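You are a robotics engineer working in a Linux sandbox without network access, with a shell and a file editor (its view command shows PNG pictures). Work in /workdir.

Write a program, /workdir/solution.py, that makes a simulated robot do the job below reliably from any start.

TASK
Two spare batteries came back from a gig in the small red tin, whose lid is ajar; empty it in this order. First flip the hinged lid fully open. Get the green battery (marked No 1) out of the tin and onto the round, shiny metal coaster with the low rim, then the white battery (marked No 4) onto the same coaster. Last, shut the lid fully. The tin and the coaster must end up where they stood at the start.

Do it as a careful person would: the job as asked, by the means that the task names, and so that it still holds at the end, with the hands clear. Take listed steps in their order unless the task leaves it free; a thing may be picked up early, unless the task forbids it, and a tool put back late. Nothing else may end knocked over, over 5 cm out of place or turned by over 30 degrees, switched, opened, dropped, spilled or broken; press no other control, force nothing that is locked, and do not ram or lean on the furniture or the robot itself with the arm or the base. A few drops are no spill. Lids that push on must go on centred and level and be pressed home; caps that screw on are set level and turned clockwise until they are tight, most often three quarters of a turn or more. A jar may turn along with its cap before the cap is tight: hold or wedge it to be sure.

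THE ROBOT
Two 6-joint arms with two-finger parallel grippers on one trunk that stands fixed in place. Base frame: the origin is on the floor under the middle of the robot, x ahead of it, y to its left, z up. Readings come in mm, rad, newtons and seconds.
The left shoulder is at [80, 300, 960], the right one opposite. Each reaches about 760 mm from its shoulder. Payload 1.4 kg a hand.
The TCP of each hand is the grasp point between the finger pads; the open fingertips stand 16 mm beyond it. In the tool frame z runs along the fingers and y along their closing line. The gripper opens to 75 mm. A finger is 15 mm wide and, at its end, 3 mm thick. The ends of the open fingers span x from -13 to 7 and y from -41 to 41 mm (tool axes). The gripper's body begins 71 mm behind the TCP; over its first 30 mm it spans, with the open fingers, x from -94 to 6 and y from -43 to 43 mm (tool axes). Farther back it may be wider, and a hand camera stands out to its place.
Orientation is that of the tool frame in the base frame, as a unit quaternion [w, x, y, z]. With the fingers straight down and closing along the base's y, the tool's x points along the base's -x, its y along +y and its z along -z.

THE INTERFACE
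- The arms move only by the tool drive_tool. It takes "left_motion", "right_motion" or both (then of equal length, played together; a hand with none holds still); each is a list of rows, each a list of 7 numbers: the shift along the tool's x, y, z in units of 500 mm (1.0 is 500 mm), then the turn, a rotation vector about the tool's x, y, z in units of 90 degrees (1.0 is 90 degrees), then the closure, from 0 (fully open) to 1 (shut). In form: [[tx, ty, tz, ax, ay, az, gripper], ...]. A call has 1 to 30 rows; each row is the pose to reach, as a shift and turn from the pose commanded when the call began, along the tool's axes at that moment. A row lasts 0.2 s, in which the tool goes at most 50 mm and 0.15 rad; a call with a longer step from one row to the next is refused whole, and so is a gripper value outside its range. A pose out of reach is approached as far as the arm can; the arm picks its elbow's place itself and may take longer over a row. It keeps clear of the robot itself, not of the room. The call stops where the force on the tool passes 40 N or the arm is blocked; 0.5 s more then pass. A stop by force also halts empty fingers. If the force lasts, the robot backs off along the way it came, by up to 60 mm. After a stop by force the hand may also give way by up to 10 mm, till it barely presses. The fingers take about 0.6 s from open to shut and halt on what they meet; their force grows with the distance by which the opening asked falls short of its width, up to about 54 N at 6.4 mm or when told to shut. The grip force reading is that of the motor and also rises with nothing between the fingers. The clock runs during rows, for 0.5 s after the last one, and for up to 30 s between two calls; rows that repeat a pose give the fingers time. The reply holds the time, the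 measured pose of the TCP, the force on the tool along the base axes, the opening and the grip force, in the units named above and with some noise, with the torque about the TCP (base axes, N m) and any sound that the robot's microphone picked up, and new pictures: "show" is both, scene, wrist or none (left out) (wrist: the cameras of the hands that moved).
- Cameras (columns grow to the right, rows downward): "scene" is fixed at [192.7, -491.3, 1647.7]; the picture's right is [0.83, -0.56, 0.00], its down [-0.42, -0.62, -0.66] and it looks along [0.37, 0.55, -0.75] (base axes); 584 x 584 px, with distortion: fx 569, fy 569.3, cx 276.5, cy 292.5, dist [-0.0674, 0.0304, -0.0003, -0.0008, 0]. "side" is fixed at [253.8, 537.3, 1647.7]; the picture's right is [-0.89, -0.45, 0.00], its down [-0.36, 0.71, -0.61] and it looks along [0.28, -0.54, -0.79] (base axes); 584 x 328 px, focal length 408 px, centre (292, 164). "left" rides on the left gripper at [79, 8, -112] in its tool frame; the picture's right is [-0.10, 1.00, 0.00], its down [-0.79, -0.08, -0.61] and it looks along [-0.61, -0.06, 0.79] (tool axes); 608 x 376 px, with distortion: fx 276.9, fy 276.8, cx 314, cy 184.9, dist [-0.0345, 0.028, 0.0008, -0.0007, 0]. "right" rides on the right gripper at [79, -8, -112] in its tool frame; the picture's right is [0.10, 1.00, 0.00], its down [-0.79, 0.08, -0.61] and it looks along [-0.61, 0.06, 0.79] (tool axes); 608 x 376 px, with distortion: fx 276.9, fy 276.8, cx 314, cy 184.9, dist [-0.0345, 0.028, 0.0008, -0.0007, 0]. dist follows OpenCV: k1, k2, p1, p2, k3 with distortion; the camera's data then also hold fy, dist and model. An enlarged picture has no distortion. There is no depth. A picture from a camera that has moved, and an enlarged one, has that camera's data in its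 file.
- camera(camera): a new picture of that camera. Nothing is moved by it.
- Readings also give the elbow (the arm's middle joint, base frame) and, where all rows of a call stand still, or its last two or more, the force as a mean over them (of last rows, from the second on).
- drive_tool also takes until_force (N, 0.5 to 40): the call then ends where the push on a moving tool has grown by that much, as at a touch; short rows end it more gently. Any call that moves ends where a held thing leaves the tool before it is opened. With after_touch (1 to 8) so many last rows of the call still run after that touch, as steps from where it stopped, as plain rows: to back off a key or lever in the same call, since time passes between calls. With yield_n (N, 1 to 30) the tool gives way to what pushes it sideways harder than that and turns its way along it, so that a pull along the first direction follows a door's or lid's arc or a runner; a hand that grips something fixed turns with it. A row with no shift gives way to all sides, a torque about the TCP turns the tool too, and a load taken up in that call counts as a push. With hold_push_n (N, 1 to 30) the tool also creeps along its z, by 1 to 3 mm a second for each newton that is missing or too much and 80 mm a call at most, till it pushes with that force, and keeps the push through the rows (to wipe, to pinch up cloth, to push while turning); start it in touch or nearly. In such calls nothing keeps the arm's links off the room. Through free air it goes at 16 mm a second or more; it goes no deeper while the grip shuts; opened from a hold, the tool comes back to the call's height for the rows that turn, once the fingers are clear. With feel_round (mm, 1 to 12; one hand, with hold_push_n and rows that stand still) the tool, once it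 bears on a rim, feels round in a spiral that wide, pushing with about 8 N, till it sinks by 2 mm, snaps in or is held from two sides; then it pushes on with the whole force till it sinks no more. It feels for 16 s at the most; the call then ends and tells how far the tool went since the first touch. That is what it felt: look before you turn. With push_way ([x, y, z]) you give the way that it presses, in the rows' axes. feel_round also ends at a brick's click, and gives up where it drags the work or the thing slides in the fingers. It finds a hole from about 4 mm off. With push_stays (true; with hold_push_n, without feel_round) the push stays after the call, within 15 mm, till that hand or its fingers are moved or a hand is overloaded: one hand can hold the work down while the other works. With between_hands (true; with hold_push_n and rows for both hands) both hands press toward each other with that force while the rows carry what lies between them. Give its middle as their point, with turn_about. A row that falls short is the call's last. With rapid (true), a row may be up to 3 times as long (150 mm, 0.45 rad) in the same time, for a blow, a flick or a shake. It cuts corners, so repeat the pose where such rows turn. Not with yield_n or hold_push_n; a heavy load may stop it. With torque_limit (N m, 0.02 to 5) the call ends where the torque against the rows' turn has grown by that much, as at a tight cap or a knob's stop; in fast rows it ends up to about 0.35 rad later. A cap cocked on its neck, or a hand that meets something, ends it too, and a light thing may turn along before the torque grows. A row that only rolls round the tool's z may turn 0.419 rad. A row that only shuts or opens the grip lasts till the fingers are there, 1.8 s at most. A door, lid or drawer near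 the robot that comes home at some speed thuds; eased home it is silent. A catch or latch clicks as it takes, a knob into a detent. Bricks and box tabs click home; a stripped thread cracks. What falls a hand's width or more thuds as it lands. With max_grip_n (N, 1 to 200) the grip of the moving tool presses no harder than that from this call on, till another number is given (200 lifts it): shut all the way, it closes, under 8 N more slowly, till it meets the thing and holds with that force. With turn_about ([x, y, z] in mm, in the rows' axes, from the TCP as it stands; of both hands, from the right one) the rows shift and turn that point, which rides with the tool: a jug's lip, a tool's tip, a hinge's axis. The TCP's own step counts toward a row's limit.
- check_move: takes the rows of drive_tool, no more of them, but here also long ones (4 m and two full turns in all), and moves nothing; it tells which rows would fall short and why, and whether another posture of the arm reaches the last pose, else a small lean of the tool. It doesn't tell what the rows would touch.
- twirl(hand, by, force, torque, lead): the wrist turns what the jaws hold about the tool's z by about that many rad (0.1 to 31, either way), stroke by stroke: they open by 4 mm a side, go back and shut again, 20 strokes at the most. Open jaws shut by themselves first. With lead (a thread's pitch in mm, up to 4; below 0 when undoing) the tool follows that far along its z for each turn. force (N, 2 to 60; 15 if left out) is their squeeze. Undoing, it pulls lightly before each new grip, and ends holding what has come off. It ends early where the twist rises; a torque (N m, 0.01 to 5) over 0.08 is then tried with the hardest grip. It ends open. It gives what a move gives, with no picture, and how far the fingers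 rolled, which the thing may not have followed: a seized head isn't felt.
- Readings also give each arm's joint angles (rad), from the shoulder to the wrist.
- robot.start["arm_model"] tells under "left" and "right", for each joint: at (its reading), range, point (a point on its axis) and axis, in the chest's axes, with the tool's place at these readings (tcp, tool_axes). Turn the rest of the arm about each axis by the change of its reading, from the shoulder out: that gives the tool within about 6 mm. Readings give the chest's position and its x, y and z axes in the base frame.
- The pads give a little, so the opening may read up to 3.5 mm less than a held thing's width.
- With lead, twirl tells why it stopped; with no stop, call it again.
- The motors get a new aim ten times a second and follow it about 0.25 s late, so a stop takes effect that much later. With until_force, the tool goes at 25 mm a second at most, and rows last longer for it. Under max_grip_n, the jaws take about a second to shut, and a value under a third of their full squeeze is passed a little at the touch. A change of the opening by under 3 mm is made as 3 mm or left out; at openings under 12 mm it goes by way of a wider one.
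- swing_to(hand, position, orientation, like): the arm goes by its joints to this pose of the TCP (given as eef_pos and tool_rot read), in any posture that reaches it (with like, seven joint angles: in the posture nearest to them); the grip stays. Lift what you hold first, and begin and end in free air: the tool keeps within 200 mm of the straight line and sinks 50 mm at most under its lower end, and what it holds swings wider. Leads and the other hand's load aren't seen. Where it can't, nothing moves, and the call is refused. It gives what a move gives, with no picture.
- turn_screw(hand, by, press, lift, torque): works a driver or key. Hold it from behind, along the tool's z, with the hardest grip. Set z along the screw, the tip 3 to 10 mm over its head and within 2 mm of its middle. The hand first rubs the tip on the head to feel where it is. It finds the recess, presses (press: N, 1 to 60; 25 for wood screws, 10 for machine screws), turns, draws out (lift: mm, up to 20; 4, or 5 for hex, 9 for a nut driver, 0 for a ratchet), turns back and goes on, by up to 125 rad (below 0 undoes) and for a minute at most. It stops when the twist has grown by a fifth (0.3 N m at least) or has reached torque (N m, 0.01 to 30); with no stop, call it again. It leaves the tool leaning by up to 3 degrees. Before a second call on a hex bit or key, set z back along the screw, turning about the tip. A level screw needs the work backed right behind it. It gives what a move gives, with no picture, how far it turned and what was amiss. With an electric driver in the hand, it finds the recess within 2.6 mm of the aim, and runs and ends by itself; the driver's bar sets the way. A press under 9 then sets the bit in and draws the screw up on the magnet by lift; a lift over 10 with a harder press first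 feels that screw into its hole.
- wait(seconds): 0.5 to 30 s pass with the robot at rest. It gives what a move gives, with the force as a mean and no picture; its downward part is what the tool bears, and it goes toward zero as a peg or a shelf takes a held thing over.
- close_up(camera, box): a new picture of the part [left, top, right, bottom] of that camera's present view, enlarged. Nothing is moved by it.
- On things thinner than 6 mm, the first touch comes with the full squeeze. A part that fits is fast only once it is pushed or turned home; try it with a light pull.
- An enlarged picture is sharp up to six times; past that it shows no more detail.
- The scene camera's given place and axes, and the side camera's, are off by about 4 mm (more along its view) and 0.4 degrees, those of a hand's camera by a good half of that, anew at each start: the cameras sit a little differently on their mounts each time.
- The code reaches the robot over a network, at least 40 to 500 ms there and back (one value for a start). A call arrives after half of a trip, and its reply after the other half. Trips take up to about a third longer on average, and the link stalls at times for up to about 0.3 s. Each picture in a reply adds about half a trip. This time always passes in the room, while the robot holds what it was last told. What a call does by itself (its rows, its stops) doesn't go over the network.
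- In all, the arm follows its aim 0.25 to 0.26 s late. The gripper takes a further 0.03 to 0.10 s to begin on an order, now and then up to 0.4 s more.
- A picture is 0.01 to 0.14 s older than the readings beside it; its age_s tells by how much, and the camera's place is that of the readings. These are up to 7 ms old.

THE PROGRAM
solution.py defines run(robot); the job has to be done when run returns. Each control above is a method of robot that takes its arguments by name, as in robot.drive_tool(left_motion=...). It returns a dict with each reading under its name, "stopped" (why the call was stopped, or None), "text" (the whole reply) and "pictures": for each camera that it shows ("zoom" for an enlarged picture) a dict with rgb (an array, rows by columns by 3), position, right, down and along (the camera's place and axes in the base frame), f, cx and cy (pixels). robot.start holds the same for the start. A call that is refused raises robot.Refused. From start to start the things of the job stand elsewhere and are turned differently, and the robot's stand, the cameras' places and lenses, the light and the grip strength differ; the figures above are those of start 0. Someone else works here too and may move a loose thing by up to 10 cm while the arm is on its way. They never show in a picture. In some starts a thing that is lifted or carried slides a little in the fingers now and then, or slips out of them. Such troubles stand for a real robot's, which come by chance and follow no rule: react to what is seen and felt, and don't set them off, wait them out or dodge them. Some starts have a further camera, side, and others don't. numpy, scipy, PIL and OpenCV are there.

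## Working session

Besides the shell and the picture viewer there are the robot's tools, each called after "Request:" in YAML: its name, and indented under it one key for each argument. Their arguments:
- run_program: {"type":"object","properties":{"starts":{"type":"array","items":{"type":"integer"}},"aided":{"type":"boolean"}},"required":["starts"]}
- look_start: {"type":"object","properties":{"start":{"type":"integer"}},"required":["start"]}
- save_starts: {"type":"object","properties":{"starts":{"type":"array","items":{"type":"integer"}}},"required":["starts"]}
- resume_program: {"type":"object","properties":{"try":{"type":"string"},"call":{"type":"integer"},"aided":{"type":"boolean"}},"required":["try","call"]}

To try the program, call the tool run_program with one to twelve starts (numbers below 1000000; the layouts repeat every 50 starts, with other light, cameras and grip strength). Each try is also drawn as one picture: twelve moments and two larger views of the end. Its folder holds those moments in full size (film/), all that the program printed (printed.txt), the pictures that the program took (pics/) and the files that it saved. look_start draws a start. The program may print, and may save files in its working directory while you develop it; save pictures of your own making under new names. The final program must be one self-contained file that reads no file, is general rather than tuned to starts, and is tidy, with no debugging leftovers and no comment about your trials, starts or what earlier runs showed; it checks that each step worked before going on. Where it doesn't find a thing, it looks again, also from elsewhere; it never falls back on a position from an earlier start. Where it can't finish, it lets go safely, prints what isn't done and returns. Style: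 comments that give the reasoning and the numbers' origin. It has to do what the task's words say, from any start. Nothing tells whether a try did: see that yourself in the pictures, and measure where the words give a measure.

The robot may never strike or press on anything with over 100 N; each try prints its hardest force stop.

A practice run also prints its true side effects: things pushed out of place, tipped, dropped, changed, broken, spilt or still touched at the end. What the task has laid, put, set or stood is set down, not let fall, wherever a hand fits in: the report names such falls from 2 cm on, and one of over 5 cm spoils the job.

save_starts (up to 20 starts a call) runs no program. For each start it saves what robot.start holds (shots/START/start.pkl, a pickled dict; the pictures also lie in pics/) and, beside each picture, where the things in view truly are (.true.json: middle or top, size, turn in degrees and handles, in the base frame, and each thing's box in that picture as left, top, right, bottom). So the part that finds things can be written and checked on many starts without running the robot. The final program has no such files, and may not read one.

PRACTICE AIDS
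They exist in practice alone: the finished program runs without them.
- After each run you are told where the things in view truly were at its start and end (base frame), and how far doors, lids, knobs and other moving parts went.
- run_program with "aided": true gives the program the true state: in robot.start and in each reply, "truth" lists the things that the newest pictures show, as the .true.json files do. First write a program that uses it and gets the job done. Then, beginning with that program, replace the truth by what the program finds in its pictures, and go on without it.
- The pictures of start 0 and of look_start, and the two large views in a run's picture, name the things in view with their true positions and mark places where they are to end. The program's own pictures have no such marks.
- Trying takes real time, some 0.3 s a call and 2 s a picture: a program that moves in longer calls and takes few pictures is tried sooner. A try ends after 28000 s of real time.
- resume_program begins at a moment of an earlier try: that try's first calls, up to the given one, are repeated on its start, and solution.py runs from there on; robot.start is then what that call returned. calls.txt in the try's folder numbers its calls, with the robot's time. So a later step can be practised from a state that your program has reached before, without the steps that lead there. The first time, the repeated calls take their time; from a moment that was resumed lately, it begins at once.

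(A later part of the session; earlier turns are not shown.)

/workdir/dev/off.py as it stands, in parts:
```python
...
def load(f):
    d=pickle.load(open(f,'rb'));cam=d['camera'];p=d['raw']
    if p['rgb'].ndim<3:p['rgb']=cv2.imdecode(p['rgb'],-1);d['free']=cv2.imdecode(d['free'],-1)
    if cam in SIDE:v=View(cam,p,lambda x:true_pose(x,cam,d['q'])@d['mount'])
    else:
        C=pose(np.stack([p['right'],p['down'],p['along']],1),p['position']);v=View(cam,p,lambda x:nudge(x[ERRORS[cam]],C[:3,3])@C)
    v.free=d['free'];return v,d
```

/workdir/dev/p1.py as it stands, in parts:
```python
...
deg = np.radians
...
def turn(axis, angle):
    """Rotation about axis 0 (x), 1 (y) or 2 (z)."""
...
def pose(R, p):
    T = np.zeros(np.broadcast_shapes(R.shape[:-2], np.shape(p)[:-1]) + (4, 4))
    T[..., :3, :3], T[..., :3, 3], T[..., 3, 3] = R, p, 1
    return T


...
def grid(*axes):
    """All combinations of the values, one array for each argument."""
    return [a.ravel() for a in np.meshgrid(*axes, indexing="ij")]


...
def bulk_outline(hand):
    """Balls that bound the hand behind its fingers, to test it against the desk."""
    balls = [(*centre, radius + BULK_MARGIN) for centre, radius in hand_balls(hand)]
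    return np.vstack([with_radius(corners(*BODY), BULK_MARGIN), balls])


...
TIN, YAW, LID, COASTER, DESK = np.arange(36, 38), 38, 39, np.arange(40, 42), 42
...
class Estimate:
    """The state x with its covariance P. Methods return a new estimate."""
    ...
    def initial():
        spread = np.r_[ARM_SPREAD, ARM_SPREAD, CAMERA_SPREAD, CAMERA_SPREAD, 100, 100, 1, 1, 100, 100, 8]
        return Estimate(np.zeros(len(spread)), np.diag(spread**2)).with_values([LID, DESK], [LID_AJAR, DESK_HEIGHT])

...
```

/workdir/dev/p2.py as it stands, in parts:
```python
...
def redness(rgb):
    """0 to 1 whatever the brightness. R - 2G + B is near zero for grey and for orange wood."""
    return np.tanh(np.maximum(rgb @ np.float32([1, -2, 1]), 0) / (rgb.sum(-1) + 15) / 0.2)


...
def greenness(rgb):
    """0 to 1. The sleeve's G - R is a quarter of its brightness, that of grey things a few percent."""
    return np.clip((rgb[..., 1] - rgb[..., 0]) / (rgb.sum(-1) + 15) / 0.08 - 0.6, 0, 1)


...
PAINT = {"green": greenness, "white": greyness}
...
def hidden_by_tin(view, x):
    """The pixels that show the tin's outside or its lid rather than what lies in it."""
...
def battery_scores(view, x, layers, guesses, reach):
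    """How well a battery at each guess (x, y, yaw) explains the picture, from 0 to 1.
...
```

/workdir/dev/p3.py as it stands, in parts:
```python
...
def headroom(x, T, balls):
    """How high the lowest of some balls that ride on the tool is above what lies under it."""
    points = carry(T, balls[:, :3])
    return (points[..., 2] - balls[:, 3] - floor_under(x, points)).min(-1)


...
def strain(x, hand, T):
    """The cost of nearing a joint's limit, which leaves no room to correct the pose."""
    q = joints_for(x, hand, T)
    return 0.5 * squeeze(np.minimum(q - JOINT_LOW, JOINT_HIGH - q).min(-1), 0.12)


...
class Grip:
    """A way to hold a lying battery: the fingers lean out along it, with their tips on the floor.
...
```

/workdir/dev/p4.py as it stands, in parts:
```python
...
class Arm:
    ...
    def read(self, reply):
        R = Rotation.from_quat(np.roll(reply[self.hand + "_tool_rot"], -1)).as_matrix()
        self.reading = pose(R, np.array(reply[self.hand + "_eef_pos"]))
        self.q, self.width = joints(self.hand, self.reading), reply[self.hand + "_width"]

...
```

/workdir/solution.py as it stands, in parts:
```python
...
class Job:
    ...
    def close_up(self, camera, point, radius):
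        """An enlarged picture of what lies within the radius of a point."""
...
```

View /tmp/t.png

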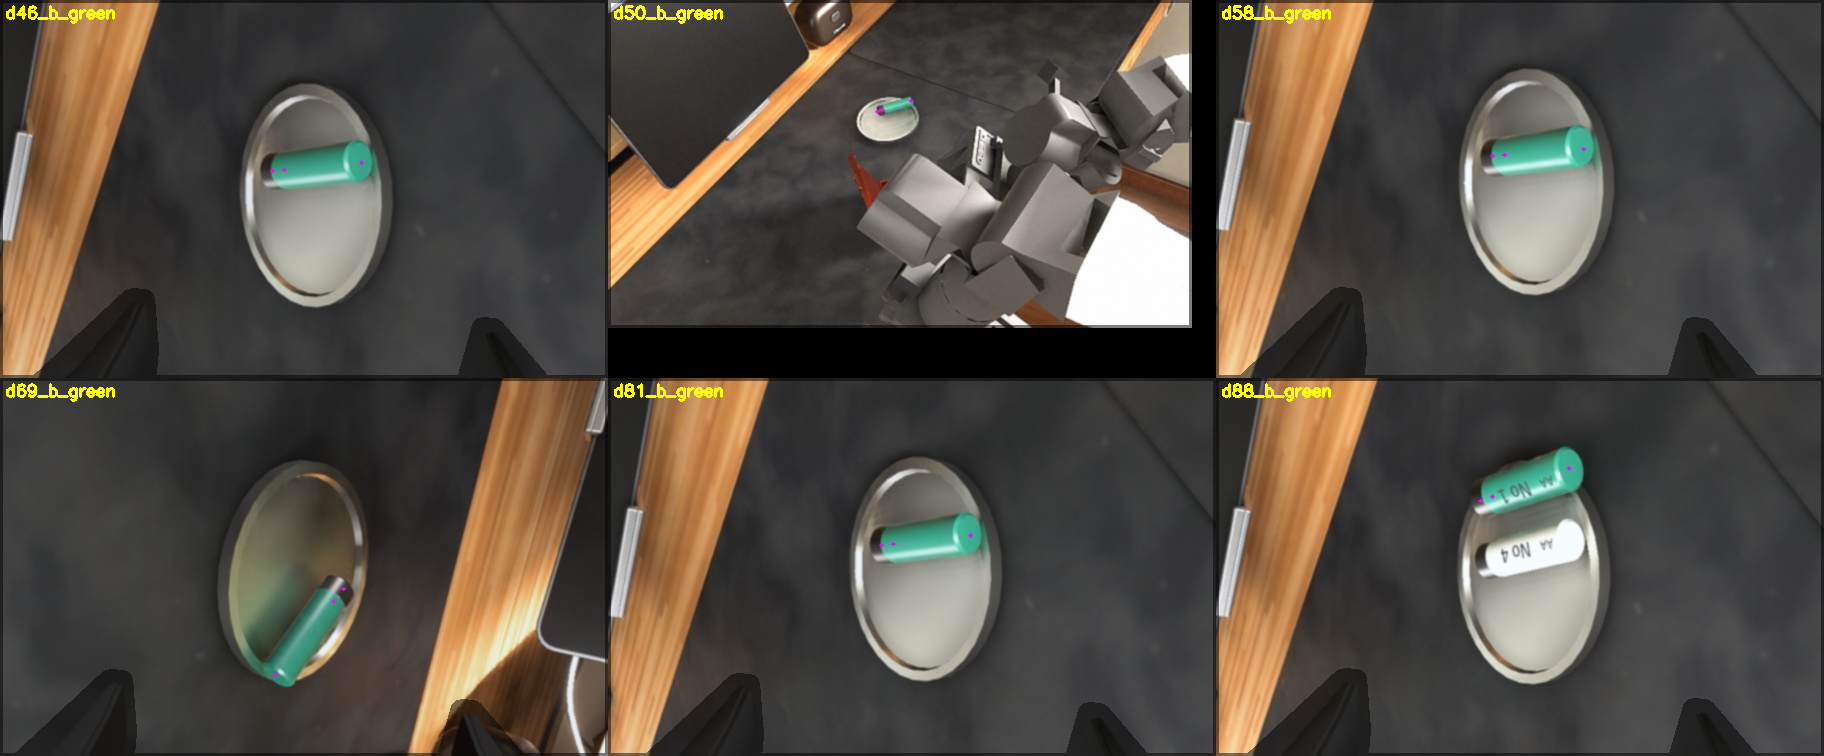

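```bash
cd /workdir/dev; cat t_b2.py; cat t_b.py; cat off.py
```

```text
exec(open('off.py').read())
src=open('p2.py').read()
a=src.index('def battery_scores');b=src.index('def find_battery')
exec(src[a:b].replace("    return colour * shape","    if len(guesses)<3:print('colour',colour.round(2),'sides',np.round(sides,2).T.ravel(),'cap',cap.round(2),'ends',np.round(ends,2).T.ravel(),'left',left_over,through_wall)\n    return colour * shape"))
np.set_printoptions(precision=2);ims=[]
for f in sys.argv[1:]:
    v,d=load(f'../runs/{f}.pkl');x=d['x']
    seen=v.free*(1-hidden_by_tin(v,x))
    layers=np.dstack([np.log(v.rgb+20),PAINT[d['colour']](v.rgb),redness(v.rgb)**6+greenness(v.rgb),seen]).astype(np.float32)
    c,ax,s=d['found'];r=[]
    for dx,y0 in((0,0),(-9,180)):
        G=np.stack(grid(c[0]+dx+np.arange(-2,2,.4),c[1]+np.arange(-2,2,.4),deg(y0+np.arange(-5,6))),1);sc=battery_scores(v,x,layers,G,1.0);r.append(G[sc.argmax()])
    print(f,battery_scores(v,x,layers,np.array(r),1.0),battery_scores(v,x,layers,np.array(r),2.5))
    u=v.project(x,c[None])[0].astype(int);im=(v.rgb*(0.6+0.4*seen[...,None])).astype(np.uint8)
    ims.append(cv2.resize(np.pad(im,((80,80),(80,80),(0,0)))[u[1]:u[1]+160,u[0]:u[0]+160],None,fx=2,fy=2))
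cv2.imwrite('/tmp/a.png',np.hstack(ims)[...,::-1])
exec(open('off.py').read())
prev=None
for f in sorted(sum((glob.glob(f'../runs/{r}*/v*.pkl') for r in sys.argv[1:]),[])):
    v,d=load(f)
    if d['tag']!='battery' or not d['truth']:continue
    key=(f[:-8],d['colour'],tuple(np.round(d['found'][0]/3)),tuple(np.round(d['q'],1)) if 'q' in d else 0)
    if key in (globals().setdefault('done',set())):continue
    done.add(key)
    x=d['x'];b,s=find_battery(v,x,d['colour'],d['around'],d['radius'],None)
    th=d['truth'];tr=[np.array(k['centre'][:2]) for k in th if 'battery' in k['name']]
    off=[x[TIN]-(np.array(k['pivot'][:2])-[20.6,24.5]) for k in th if 'tin lid' in k['name']]+[x[COASTER]-k['centre'][:2] for k in th if 'coaster' in k['name']]
    if b is None:continue
    off=off[0] if off else 0
    e=min((b.centre[:2]-off-t for t in tr),key=norm) if tr else None
    print(f[8:-4].replace('_start','_'),d['camera'][0],d['colour'][0],place_of(x,b.centre)[0],f'{s:.2f} (was {d["found"][2]:.2f})',e,f'{np.degrees(np.arctan2(b.axis[1],b.axis[0])):.0f}')
# offline helpers
import pickle,json,glob,time,sys,os
for f in('p1','p2','p3'):exec(open(f'/workdir/dev/{f}.py').read())
np.set_printoptions(suppress=True,linewidth=200,precision=1)
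def load(f):
    d=pickle.load(open(f,'rb'));cam=d['camera'];p=d['raw']
    if p['rgb'].ndim<3:p['rgb']=cv2.imdecode(p['rgb'],-1);d['free']=cv2.imdecode(d['free'],-1)
    if cam in SIDE:v=View(cam,p,lambda x:true_pose(x,cam,d['q'])@d['mount'])
    else:
        C=pose(np.stack([p['right'],p['down'],p['along']],1),p['position']);v=View(cam,p,lambda x:nudge(x[ERRORS[cam]],C[:3,3])@C)
    v.free=d['free'];return v,d
```

```bash
cd /workdir/dev; cat > t_b3.py <<'E'
exec(open('off.py').read())
src=open('p2.py').read()
a=src.index('def battery_scores');b=src.index('def find_battery')
exec(src[a:b].replace("    return colour * shape","    if len(guesses)<3:print('colour',colour.round(2),'sides',np.round(sides,2).T.ravel(),'cap',cap.round(2),'ends',np.round(ends,2).T.ravel(),'left',left_over,through_wall)\n    return colour * shape"))
np.set_printoptions(precision=2)
for f in sys.argv[1:]:
    v,d=load(f'../runs/{f}.pkl');x=d['x']
    seen=v.free*(1-hidden_by_tin(v,x))
    layers=np.dstack([np.log(v.rgb+20),PAINT[d['colour']](v.rgb),redness(v.rgb)**6+greenness(v.rgb),seen]).astype(np.float32)
    c,ax,s=d['found']
    print(f,battery_scores(v,x,layers,np.array([[c[0],c[1],np.arctan2(ax[1],ax[0])]]),1.0))
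E
python3 t_b3.py 017_start0/v{46,58,69,81,88,89,169,170} 017_start11/v{62,68,69} 017_start48/v{45,42,128}
```

```text
colour [0.8] sides [0.67 0.73] cap [0.53] ends [0.61 0.68] left [0.48] [False]
017_start0/v46 [0.44]
colour [0.84] sides [0.66 0.67] cap [0.48] ends [0.66 0.75] left [0.48] [False]
017_start0/v58 [0.45]
colour [1.] sides [0.74 0.84] cap [0.55] ends [0.92 0.72] left [0.08] [False]
017_start0/v69 [0.71]
colour [0.84] sides [0.65 0.72] cap [0.61] ends [0.59 0.52] left [0.47] [False]
017_start0/v81 [0.46]
colour [0.98] sides [0.8 0.9] cap [0.59] ends [0.96 0.45] left [0.46] [False]
017_start0/v88 [0.64]
colour [1.] sides [0.71 0.67] cap [0.8] ends [0.91 0.86] left [0.59] [False]
017_start0/v89 [0.65]
colour [0.8] sides [0.72 0.73] cap [0.59] ends [0.94 0.03] left [0.44] [False]
017_start0/v169 [0.45]
colour [1.] sides [0.75 0.89] cap [0.82] ends [0.84 0.3 ] left [0.56] [False]
017_start0/v170 [0.66]
colour [1.] sides [0.7  0.73] cap [0.84] ends [0.83 0.08] left [0.41] [False]
017_start11/v62 [0.63]
colour [1.] sides [0.77 0.84] cap [0.6] ends [0.78 0.68] left [0.38] [False]
017_start11/v68 [0.66]
colour [1.] sides [0.95 0.78] cap [0.88] ends [0.8  0.57] left [0.63] [False]
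017_start11/v69 [0.71]
colour [0.59] sides [0.96 0.84] cap [0.59] ends [0.51 0.4 ] left [0.23] [False]
017_start48/v45 [0.39]
colour [0.99] sides [0.94 0.89] cap [0.47] ends [0.77 0.38] left [0.19] [False]
017_start48/v42 [0.68]
colour [0.65] sides [0.96 0.82] cap [0.51] ends [0.61 0.47] left [0.43] [False]
017_start48/v128 [0.4]
```

```bash
cd /workdir/dev; cat t_carry.py; grep -n "" ../runs/017_start48/calls.txt | sed -n 55,75p | cut -c1-200
```

```text
__name__='x';exec(open('t_plan.py').read())
def gname(g):
    k=GRIPS.index(g)%30;return g.hand[0],(15,25,35,43,50)[k//6],(-15,-8,0,9,15,21)[k%6]
def describe(x,b,oth,depth=0):
    t=time.time()
    try:g,tk=plan_carry(x,b,oth)
    except Mishap:return 'NONE',None
    pc,T,w=plan_pick(x,g,b,oth)
    rc,U=plan_release(x,g,*(coaster_spots(x,g.hand,oth) if g is tk else relay_spots(x,tk,oth)),oth)
    if U is None:return 'NOREL',None
    nb=g.battery.moved(U);B=U@inv(g.pose)
    nb.centre+=8*B[2,1]*unit(np.cross(UP,nb.axis))
    fall=nb.centre[2]-floor_under(x,nb.centre)-7;nb.centre[2]-=fall;nb.axis=unit(nb.axis*[1,1,0])
    o=f'{"%s%d/%d"%gname(g)} w{w:.0f} p{pc:.1f} r{rc:.1f} tw {np.degrees(np.arcsin(B[2,1])):.0f} R {norm(nb.centre[:2]-x[COASTER]):.0f}'
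    if not on_coaster(x,nb.centre) and depth<2:
        o2,nb2=describe(x,nb,oth,depth+1);return o+f' RELAY -> '+o2,nb2
    return o,nb
if __name__=='x':
  for s in map(int,sys.argv[1:]) if sys.argv[1:] else range(50):
    x,(g,w)=state(s,115)
    o,ng=describe(x,g,[w]);o2=describe(x,w,[ng])[0] if ng else ''
    print(s,x[TIN].round().astype(int),x[COASTER].round().astype(int),'|',o,'||',o2,flush=True)
55:55 103.4 s drive_tool
56:56 103.5 s close_up
57:57 103.7 s close_up
58:58 104.0 s close_up
59:59 109.1 s drive_tool
60:60 111.0 s drive_tool
61:61 113.2 s drive_tool
62:62 114.0 s swing_to
63:63 114.0 s camera
64:64 119.9 s drive_tool
65:65 120.7 s drive_tool
66:66 120.8 s close_up
67:67 124.0 s drive_tool
68:68 124.1 s close_up
69:69 126.8 s drive_tool
70:70 127.0 s close_up
71:71 127.2 s close_up
72:72 127.4 s close_up
73:73 129.1 s drive_tool
74:74 134.7 s drive_tool
75:75 135.6 s drive_tool
```

```bash
cd /workdir/dev; python3 t_carry.py 0 1 2 3 7 10 12 21 23 26 35 44 46 48 49 11 13 18 25 32 34 40 41 45 | sed 's/RELAY -> /→/g'; sed -n 80,95p ../runs/017_start48/calls.txt
```

```text
0 [620 100] [734 -16] | l43/-8 w20 p7.8 r2.3 tw 0 R 160 →r50/21 w32 p4.9 r9.8 tw -26 R 17 || l43/0 w20 p3.4 r2.1 tw 0 R 160 →r50/21 w32 p4.9 r8.7 tw -26 R 19
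1 [620 100] [777 -55] | l43/-8 w20 p7.8 r3.2 tw 0 R 205 →r50/21 w32 p4.9 r18.4 tw -39 R 21 || l43/0 w20 p3.4 r2.8 tw 0 R 205 →r50/21 w32 p4.9 r14.6 tw -35 R 19
2 [620 100] [760  -3] | l43/-8 w20 p7.8 r3.2 tw -12 R 170 →r50/21 w32 p4.9 r19.3 tw -39 R 19 || l43/0 w20 p3.4 r3.1 tw 0 R 170 →r50/21 w32 p4.9 r15.6 tw -35 R 22
3 [620   0] [745 -70] | r50/-8 w20 p12.6 r14.1 tw -35 R 17 || r50/0 w24 p9.4 r10.4 tw -31 R 19
7 [620 100] [737 -31] | l43/-8 w20 p7.8 r2.5 tw 0 R 163 →r50/21 w32 p4.9 r9.2 tw -31 R 17 || l43/0 w20 p3.4 r2.2 tw 0 R 163 →r50/21 w32 p4.9 r8.3 tw -26 R 19
10 [620   0] [ 775 -147] | r50/0 w20 p14.5 r14.9 tw -35 R 17 || r50/0 w24 p9.4 r12.4 tw -35 R 20
12 [620 100] [752  -3] | l43/-8 w20 p7.8 r3.0 tw 0 R 166 →r50/21 w32 p5.1 r16.3 tw -35 R 21 || l43/0 w20 p3.4 r2.8 tw 0 R 166 →r50/21 w32 p5.1 r13.9 tw -31 R 22
21 [620   0] [ 780 -126] | r50/-8 w20 p12.6 r2.9 tw 0 R 120 →r50/21 w32 p4.9 r11.9 tw -31 R 17 || r50/0 w24 p9.4 r15.4 tw -35 R 20
23 [620   0] [ 779 -122] | r50/-8 w20 p12.6 r2.9 tw 0 R 120 →r50/21 w32 p4.9 r11.9 tw -31 R 17 || r50/0 w24 p9.4 r15.4 tw -35 R 20
26 [620   0] [ 780 -130] | r50/-8 w20 p12.6 r2.9 tw 0 R 120 →r50/21 w32 p4.9 r11.7 tw -31 R 17 || r50/0 w24 p9.4 r15.0 tw -35 R 20
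35 [620 100] [764  -7] | l43/-8 w20 p7.8 r3.2 tw -12 R 172 →r50/21 w32 p4.9 r20.3 tw -39 R 19 || l43/0 w20 p3.4 r3.1 tw -12 R 172 →r50/21 w32 p4.9 r16.1 tw -35 R 22
44 [570 100] [734 -53] | l35/0 w20 p6.4 r2.6 tw 0 R 208 →r50/21 w32 p4.9 r7.0 tw -26 R 17 || l35/0 w24 p1.9 r2.6 tw 0 R 208 →r50/15 w32 p3.9 r7.3 tw -20 R 19
46 [620 100] [760 -11] | l43/-8 w20 p7.8 r3.2 tw -12 R 170 →r50/21 w32 p4.9 r18.3 tw -39 R 14 || l43/0 w20 p3.4 r2.9 tw 0 R 170 →r50/21 w32 p5.2 r14.9 tw -35 R 20
48 [620 100] [767   9] | l43/-8 w20 p7.8 r3.3 tw -12 R 173 →r50/21 w32 p4.9 r27.1 tw -43 R 19 || l43/0 w20 p3.4 r3.1 tw 0 R 173 →r50/21 w32 p4.9 r19.5 tw -39 R 22
49 [620   0] [733 -85] | r50/-8 w20 p12.6 r10.1 tw -26 R 17 || r50/-8 w24 p7.9 r9.1 tw -26 R 20
11 [570 100] [681 -46] | l35/0 w20 p6.4 r2.1 tw 0 R 163 →r43/15 w32 p1.6 r2.5 tw 0 R 13 || l43/0 w20 p2.9 r10.7 tw -31 R 20
13 [570 100] [703  39] | l35/0 w20 p6.4 r2.2 tw 0 R 172 →l50/15 w32 p3.9 r4.4 tw -12 R 17 || l35/0 w24 p1.9 r2.2 tw 0 R 172 →l50/21 w32 p4.9 r7.3 tw 0 R 22
18 [570  50] [679 -73] | r50/-8 w20 p11.7 r2.0 tw 0 R 13 || r50/-8 w24 p6.0 r3.5 tw 0 R 20
25 [570  50] [711 -79] | r50/-8 w20 p11.7 r6.3 tw -20 R 17 || r50/-8 w24 p6.0 r6.2 tw -20 R 20
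32 [570  50] [ 682 -103] | r50/-8 w20 p11.7 r1.3 tw 0 R 13 || r50/-8 w24 p6.0 r2.8 tw 0 R 20
34 [570  50] [671 -91] | r50/-8 w20 p11.7 r0.7 tw 0 R 13 || r50/-8 w24 p6.0 r2.2 tw 0 R 20
40 [570  50] [703 -99] | r50/-8 w20 p11.7 r3.6 tw 0 R 17 || r50/-8 w24 p6.0 r5.2 tw -12 R 20
41 [570 150] [680  24] | l43/0 w20 p8.2 r6.3 tw -20 R 17 || l43/0 w20 p2.9 r6.1 tw -20 R 16
45 [570  50] [ 676 -101] | r50/-8 w20 p11.7 r0.8 tw 0 R 13 || r50/-8 w24 p6.0 r2.3 tw 0 R 20
80 149.2 s drive_tool
81 149.3 s close_up
82 151.1 s drive_tool
83 151.4 s close_up
84 154.2 s drive_tool
85 156.0 s drive_tool
86 157.6 s wait
87 160.6 s drive_tool
88 164.7 s drive_tool
89 164.8 s close_up
90 167.9 s drive_tool
91 168.1 s close_up
92 168.7 s camera
93 168.9 s close_up
94 172.4 s drive_tool
95 172.5 s close_up
```

```bash
cd /workdir/dev; cp ../solution.py /tmp/sol_dev.py; cat > e5.py <<'E'

def run(robot):
    np.set_printoptions(suppress=True,precision=1,linewidth=200)
    H='right'
    def st(tag,r=None):
        p=robot.close_up(camera='right',box=[180,120,450,330]);th=p['truth'];th=th['things'] if isinstance(th,dict) else th
        cv2.imwrite(f'e_{tag}.jpg',p['pictures']['zoom']['rgb'][...,::-1])
        print(tag,[(k['centre'],k.get('turn')) for k in th if 'battery' in k['name'] or 'coaster' in k['name']],r and (r[H+'_eef_pos'],r[H+'_width'],r[H+'_force'],r['t']))
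    st('0',robot.start)
    c=1-16.3/75
    r=robot.drive_tool(right_motion=[[0,0,0,0,0,0,c]]*2);st('1',r)
    r=robot.wait(seconds=1.0);st('2',r)
    for k in range(6):
        r=robot.drive_tool(right_motion=[[0,0,-z/500,0,0,0,c] for z in(1,2,3,4,4)]);st(f'3{k}',r)
    r=robot.wait(seconds=2.0);st('4',r)
E
cat p1.py e5.py > ../solution.py
```

```text
(no output)
```

Request:
resume_program:
  try: "017_start48"
  call: 84
  aided: true

```text
start 48: the program ran to its end; ended at 171 s after 19 calls; force stops 0; side effects: none; picture: runs/018_start48/film.png
truly, at the start (base frame, mm): pick tin lid middle [621.0, 101.0, 971.0], turned to 29.6 degrees (shut 0.0, open 115.0); rechargeable battery middle [608.0, 110.0, 942.0], turned -90.0 degrees; metal coaster middle [767.0, 9.0, 937.0], turned -101.0 degrees; rechargeable battery middle [633.0, 90.0, 942.0], turned -90.0 degrees; clear key middle [620.0, 369.0, 946.0], slid to -0.0 (shut 0.0, open 2.0); keypad full stop key middle [620.0, 388.0, 946.0], slid to -0.0 (shut 0.0, open 2.0); keypad zero key middle [620.0, 416.0, 946.0], slid to -0.0 (shut 0.0, open 2.0); keypad enter key middle [640.0, 369.0, 947.0], slid to -0.0 (shut 0.0, open 2.0); keypad three key middle [640.0, 388.0, 947.0], slid to -0.0 (shut 0.0, open 2.0); keypad equals key middle [661.0, 369.0, 948.0], slid to -0.0 (shut 0.0, open 2.0); keypad one key middle [640.0, 425.0, 947.0], slid to -0.0 (shut 0.0, open 2.0); keypad six key middle [661.0, 388.0, 948.0], slid to -0.0 (shut 0.0, open 2.0); mouse pad middle [685.0, -301.0, 934.0], turned -90.0 degrees; keypad four key middle [661.0, 425.0, 948.0], slid to -0.0 (shut 0.0, open 2.0); keypad plus key middle [682.0, 369.0, 950.0], slid to -0.0 (shut 0.0, open 2.0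); pick tin middle [620.0, 100.0, 943.0], turned -40.0 degrees
truly, at the end (base frame, mm): pick tin lid middle [650.0, 135.0, 987.0], turned to 113.7 degrees (shut 0.0, open 115.0); rechargeable battery middle [829.0, -47.0, 940.0], turned 144.0 degrees; metal coaster middle [767.0, 8.0, 937.0], turned -102.0 degrees; rechargeable battery middle [633.0, 91.0, 942.0], turned -88.0 degrees; desk mat middle [682.0, 113.0, 932.0], turned -90.0 degrees; pick tin middle [620.0, 100.0, 943.0], turned -40.0 degrees; desk middle [873.0, 84.0, 889.0], slid to 0.1 (shut 0.0, open 170.0); speaker key middle [904.0, -138.0, 973.0], slid to -0.0 (shut 0.0, open 2.0); small speaker middle [928.0, -140.0, 965.0], turned -94.0 degrees; clear key middle [620.0, 369.0, 946.0], slid to -0.0 (shut 0.0, open 2.0); keypad full stop key middle [620.0, 388.0, 946.0], slid to -0.0 (shut 0.0, open 2.0); earbud case middle [886.0, -194.0, 1058.0], turned -90.0 degrees; keypad enter key middle [640.0, 369.0, 947.0], slid to -0.0 (shut 0.0, open 2.0); keypad zero key middle [620.0, 416.0, 946.0], slid to -0.0 (shut 0.0, open 2.0); keypad three key middle [640.0, 388.0, 947.0], slid to -0.0 (shut 0.0, open 2.0); tablet middle [889.0, 109.0, 1091.0], turned -90.0 degrees
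truly, parts that move: pick tin lid turns from 0 (shut) to 115 (open) degrees: 29.6 at the start, 29.6 to 113.7 on the way, 113.7 at the end; clear key slides from 0 (shut) to 2 (open) mm: -0 at the start, -0 to -0 on the way, -0 at the end; keypad full stop key slides from 0 (shut) to 2 (open) mm: -0 at the start, -0 to -0 on the way, -0 at the end; keypad zero key slides from 0 (shut) to 2 (open) mm: -0 at the start, -0 to -0 on the way, -0 at the end; keypad enter key slides from 0 (shut) to 2 (open) mm: -0 at the start, -0 to -0 on the way, -0 at the end; keypad three key slides from 0 (shut) to 2 (open) mm: -0 at the start, -0 to -0 on the way, -0 at the end; keypad equals key slides from 0 (shut) to 2 (open) mm: -0 at the start, -0 to -0 on the way, -0 at the end; keypad one key slides from 0 (shut) to 2 (open) mm: -0 at the start, -0 to -0 on the way, -0 at the end
0 [([760.0, -6.0, 955.0], None), ([767.0, 9.0, 937.0], None), ([633.0, 91.0, 942.0], None)] ([742.0, -30.5, 960.3], 13.3, [-6.4, -1.0, 0.3], 154.2)
1 [([813.0, -36.0, 940.0], None), ([767.0, 9.0, 937.0], None), ([633.0, 91.0, 942.0], None)] ([742.8, -30.4, 962.3], 16.0, [-0.5, -1.1, 0.0], 155.8)
2 [([829.0, -47.0, 940.0], None), ([767.0, 9.0, 937.0], None), ([633.0, 91.0, 942.0], None)] ([742.8, -30.4, 962.3], 16.0, [-0.6, -0.7, -0.9], 157.5)
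30 [([829.0, -47.0, 940.0], None), ([767.0, 9.0, 937.0], None), ([633.0, 91.0, 942.0], None)] ([743.3, -31.6, 961.5], 16.0, [7.3, 3.8, 1.4], 159.3)
31 [([829.0, -47.0, 940.0], None), ([767.0, 9.0, 937.0], None), ([633.0, 91.0, 942.0], None)] ([738.8, -33.3, 961.8], 16.0, [11.3, 5.0, 1.8], 161.1)
32 [([829.0, -47.0, 940.0], None), ([767.0, 8.0, 937.0], None), ([633.0, 91.0, 942.0], None)] ([735.7, -34.6, 961.5], 16.0, [7.6, 4.4, 0.7], 162.8)
33 [([829.0, -47.0, 940.0], None), ([767.0, 8.0, 937.0], None), ([633.0, 91.0, 942.0], None)] ([731.3, -37.0, 956.9], 16.0, [8.1, 3.3, 0.5], 164.6)
34 [([829.0, -47.0, 940.0], None), ([767.0, 8.0, 937.0], None), ([633.0, 91.0, 942.0], None)] ([727.8, -39.0, 954.0], 16.0, [7.6, 3.8, 0.4], 166.3)
35 [([829.0, -47.0, 940.0], None), ([767.0, 8.0, 937.0], None), ([633.0, 91.0, 942.0], None)] ([723.8, -40.6, 954.2], 16.0, [7.8, 3.5, 0.5], 168.1)
4 [([829.0, -47.0, 940.0], None), ([767.0, 8.0, 937.0], None), ([633.0, 91.0, 942.0], None)] ([723.8, -40.8, 954.2], 16.0, [8.3, 3.8, 0.7], 170.8)
```

```bash
cd /workdir/dev; cat t_plan.py | head -30; cat > t_r2.py <<'E'
exec(open('off.py').read())
x=Estimate.initial().x;x[COASTER]=[2000,0];x[TIN]=[2000,500]
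for lean in(43,50,57):
  g=Grip('right',deg(lean),21)
  for tw in(0,12,20,26,31,35,40,45,50,55,60):
    out=[]
    for slope in (0,-3):
      r,ask=grid(np.arange(660,800,1.0),deg(np.arange(-50,51,4)))
      b=deg(23);P=np.column_stack([60+r*np.cos(b),-300+r*np.sin(b),np.full(len(r),948.0+(0.6 if slope else 0))])
      T=pose(turn(2,b+ask),P)@pose(turn(1,deg(slope))@turn(0,-deg(tw)),np.zeros(3))@g.pose
      ok=strain(x,'right',T)<4;h=headroom(x,T,bulk_outline('right'))
      k=np.argmax(r*ok);out.append(f'r {r[k]:.0f} ask {np.degrees(ask[k]):.0f} head {h[k]:.1f}')
    print(lean,tw,out)
E
python3 t_r2.py
```

```text
import pickle,json,glob,time,sys
for f in('p1','p2','p3'):exec(open(f+'.py').read())
np.set_printoptions(suppress=True,linewidth=200,precision=1)
def truth(s):
    th=[t for f in glob.glob(f'../shots/{s}/pics/*.true.json') for t in json.load(open(f))['things']]
    return np.array([t for t in th if 'tin lid' in t['name']][0]['pivot'][:2])-[20.6,24.5],np.array([t for t in th if 'coaster' in t['name']][0]['centre'][:2])
def state(s,lid):
    tin,co=truth(s);x=Estimate.initial().x;x[TIN]=tin;x[COASTER]=co;x[YAW]=deg(-40);x[LID]=deg(lid)
    b=[Battery(np.r_[tin+d,942],np.array([1.,0,0])) for d in([-12,10],[13,-10])]
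    return x,b
def att(h,T):
    z=T[:3,2];hd=np.arctan2(z[1],z[0]);ln=np.arccos(-z[2]);S=attitude(hd,ln).T@T[:3,:3]
    return np.degrees([hd-bearing(h,T[:3,3]),ln,np.arctan2(S[1,0],S[0,0])])
if __name__=='__main__':
  seen=set()
  for s in range(50):
    tin=tuple(truth(s)[0].round(-1))
    if tin in seen:continue
    seen.add(tin);print(s,tin)
    for l0,l1 in((29.6,115),(115,0)):
        x,b=state(s,l0);o=f'  {l0}->{l1}'
        for h in SIDE:
            t=time.time();c,p=plan_stroke(x,h,b if l1 else [],deg(l1),2)
            o+=f' | {h} {c:.1f} {time.time()-t:.1f}s'
            if p is not None:o+=f' att {att(h,p[4])} tip {carry(inv(tin_frame(x)@lid_frame(x[LID]))@p[4],FINGERTIP[None])[0]}'
        print(o)
    x,b=state(s,115)
    for h in SIDE:
        c,T=plan_look(x,h,joints(h,pose(attitude(0,deg(25)),[426,300*SIDE[h],1060])),np.r_[x[TIN],953],obstacles(x,b),20)
        eye=(T@camera_mount(h))[:3,3]-np.r_[x[TIN],953];print('  look',h,round(c,1),att(h,T),'dist',norm(eye).round(),'elev',np.degrees(np.arcsin(unit(eye)[2])).round())
43 0 ['r 660 ask -50 head 33.1', 'r 664 ask -2 head 24.6']
43 12 ['r 660 ask -50 head 34.0', 'r 672 ask 14 head 25.5']
43 20 ['r 672 ask 26 head 33.6', 'r 684 ask 22 head 25.1']
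43 26 ['r 685 ask 30 head 32.9', 'r 696 ask 26 head 24.3']
43 31 ['r 697 ask 34 head 30.9', 'r 708 ask 34 head 23.3']
43 35 ['r 707 ask 38 head 26.5', 'r 717 ask 34 head 22.4']
43 40 ['r 720 ask 38 head 20.9', 'r 729 ask 38 head 17.5']
43 45 ['r 733 ask 42 head 15.3', 'r 741 ask 42 head 11.9']
43 50 ['r 746 ask 46 head 9.6', 'r 753 ask 46 head 6.2']
43 55 ['r 758 ask 46 head 3.9', 'r 764 ask 46 head 0.5']
43 60 ['r 769 ask 50 head -1.7', 'r 774 ask 50 head -5.1']
50 0 ['r 682 ask -2 head 14.3', 'r 696 ask -2 head 5.6']
50 12 ['r 689 ask 14 head 15.6', 'r 702 ask 14 head 6.9']
50 20 ['r 699 ask 18 head 15.9', 'r 711 ask 18 head 7.2']
50 26 ['r 709 ask 26 head 15.9', 'r 720 ask 22 head 7.2']
50 31 ['r 719 ask 30 head 15.7', 'r 729 ask 26 head 7.0']
50 35 ['r 727 ask 34 head 15.4', 'r 736 ask 30 head 6.8']
50 40 ['r 737 ask 34 head 15.0', 'r 746 ask 34 head 6.3']
50 45 ['r 748 ask 38 head 10.3', 'r 756 ask 38 head 5.6']
50 50 ['r 758 ask 38 head 5.0', 'r 765 ask 38 head 1.4']
50 55 ['r 768 ask 42 head -0.1', 'r 774 ask 42 head -3.8']
50 60 ['r 776 ask 42 head -5.2', 'r 781 ask 42 head -8.9']
57 0 ['r 713 ask -2 head -5.0', 'r 725 ask -2 head -13.7']
57 12 ['r 717 ask 6 head -3.3', 'r 729 ask 10 head -12.0']
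57 20 ['r 725 ask 18 head -2.2', 'r 736 ask 14 head -10.9']
57 26 ['r 732 ask 18 head -1.4', 'r 743 ask 22 head -10.1']
57 31 ['r 739 ask 22 head -0.8', 'r 749 ask 22 head -9.5']
57 35 ['r 745 ask 22 head -0.3', 'r 755 ask 26 head -9.0']
57 40 ['r 754 ask 30 head 0.2', 'r 762 ask 30 head -8.5']
57 45 ['r 762 ask 34 head 0.7', 'r 769 ask 30 head -8.0']
57 50 ['r 769 ask 30 head 0.1', 'r 776 ask 34 head -7.6']
57 55 ['r 777 ask 34 head -4.6', 'r 783 ask 34 head -8.5']
57 60 ['r 784 ask 38 head -9.1', 'r 789 ask 38 head -13.0']
```

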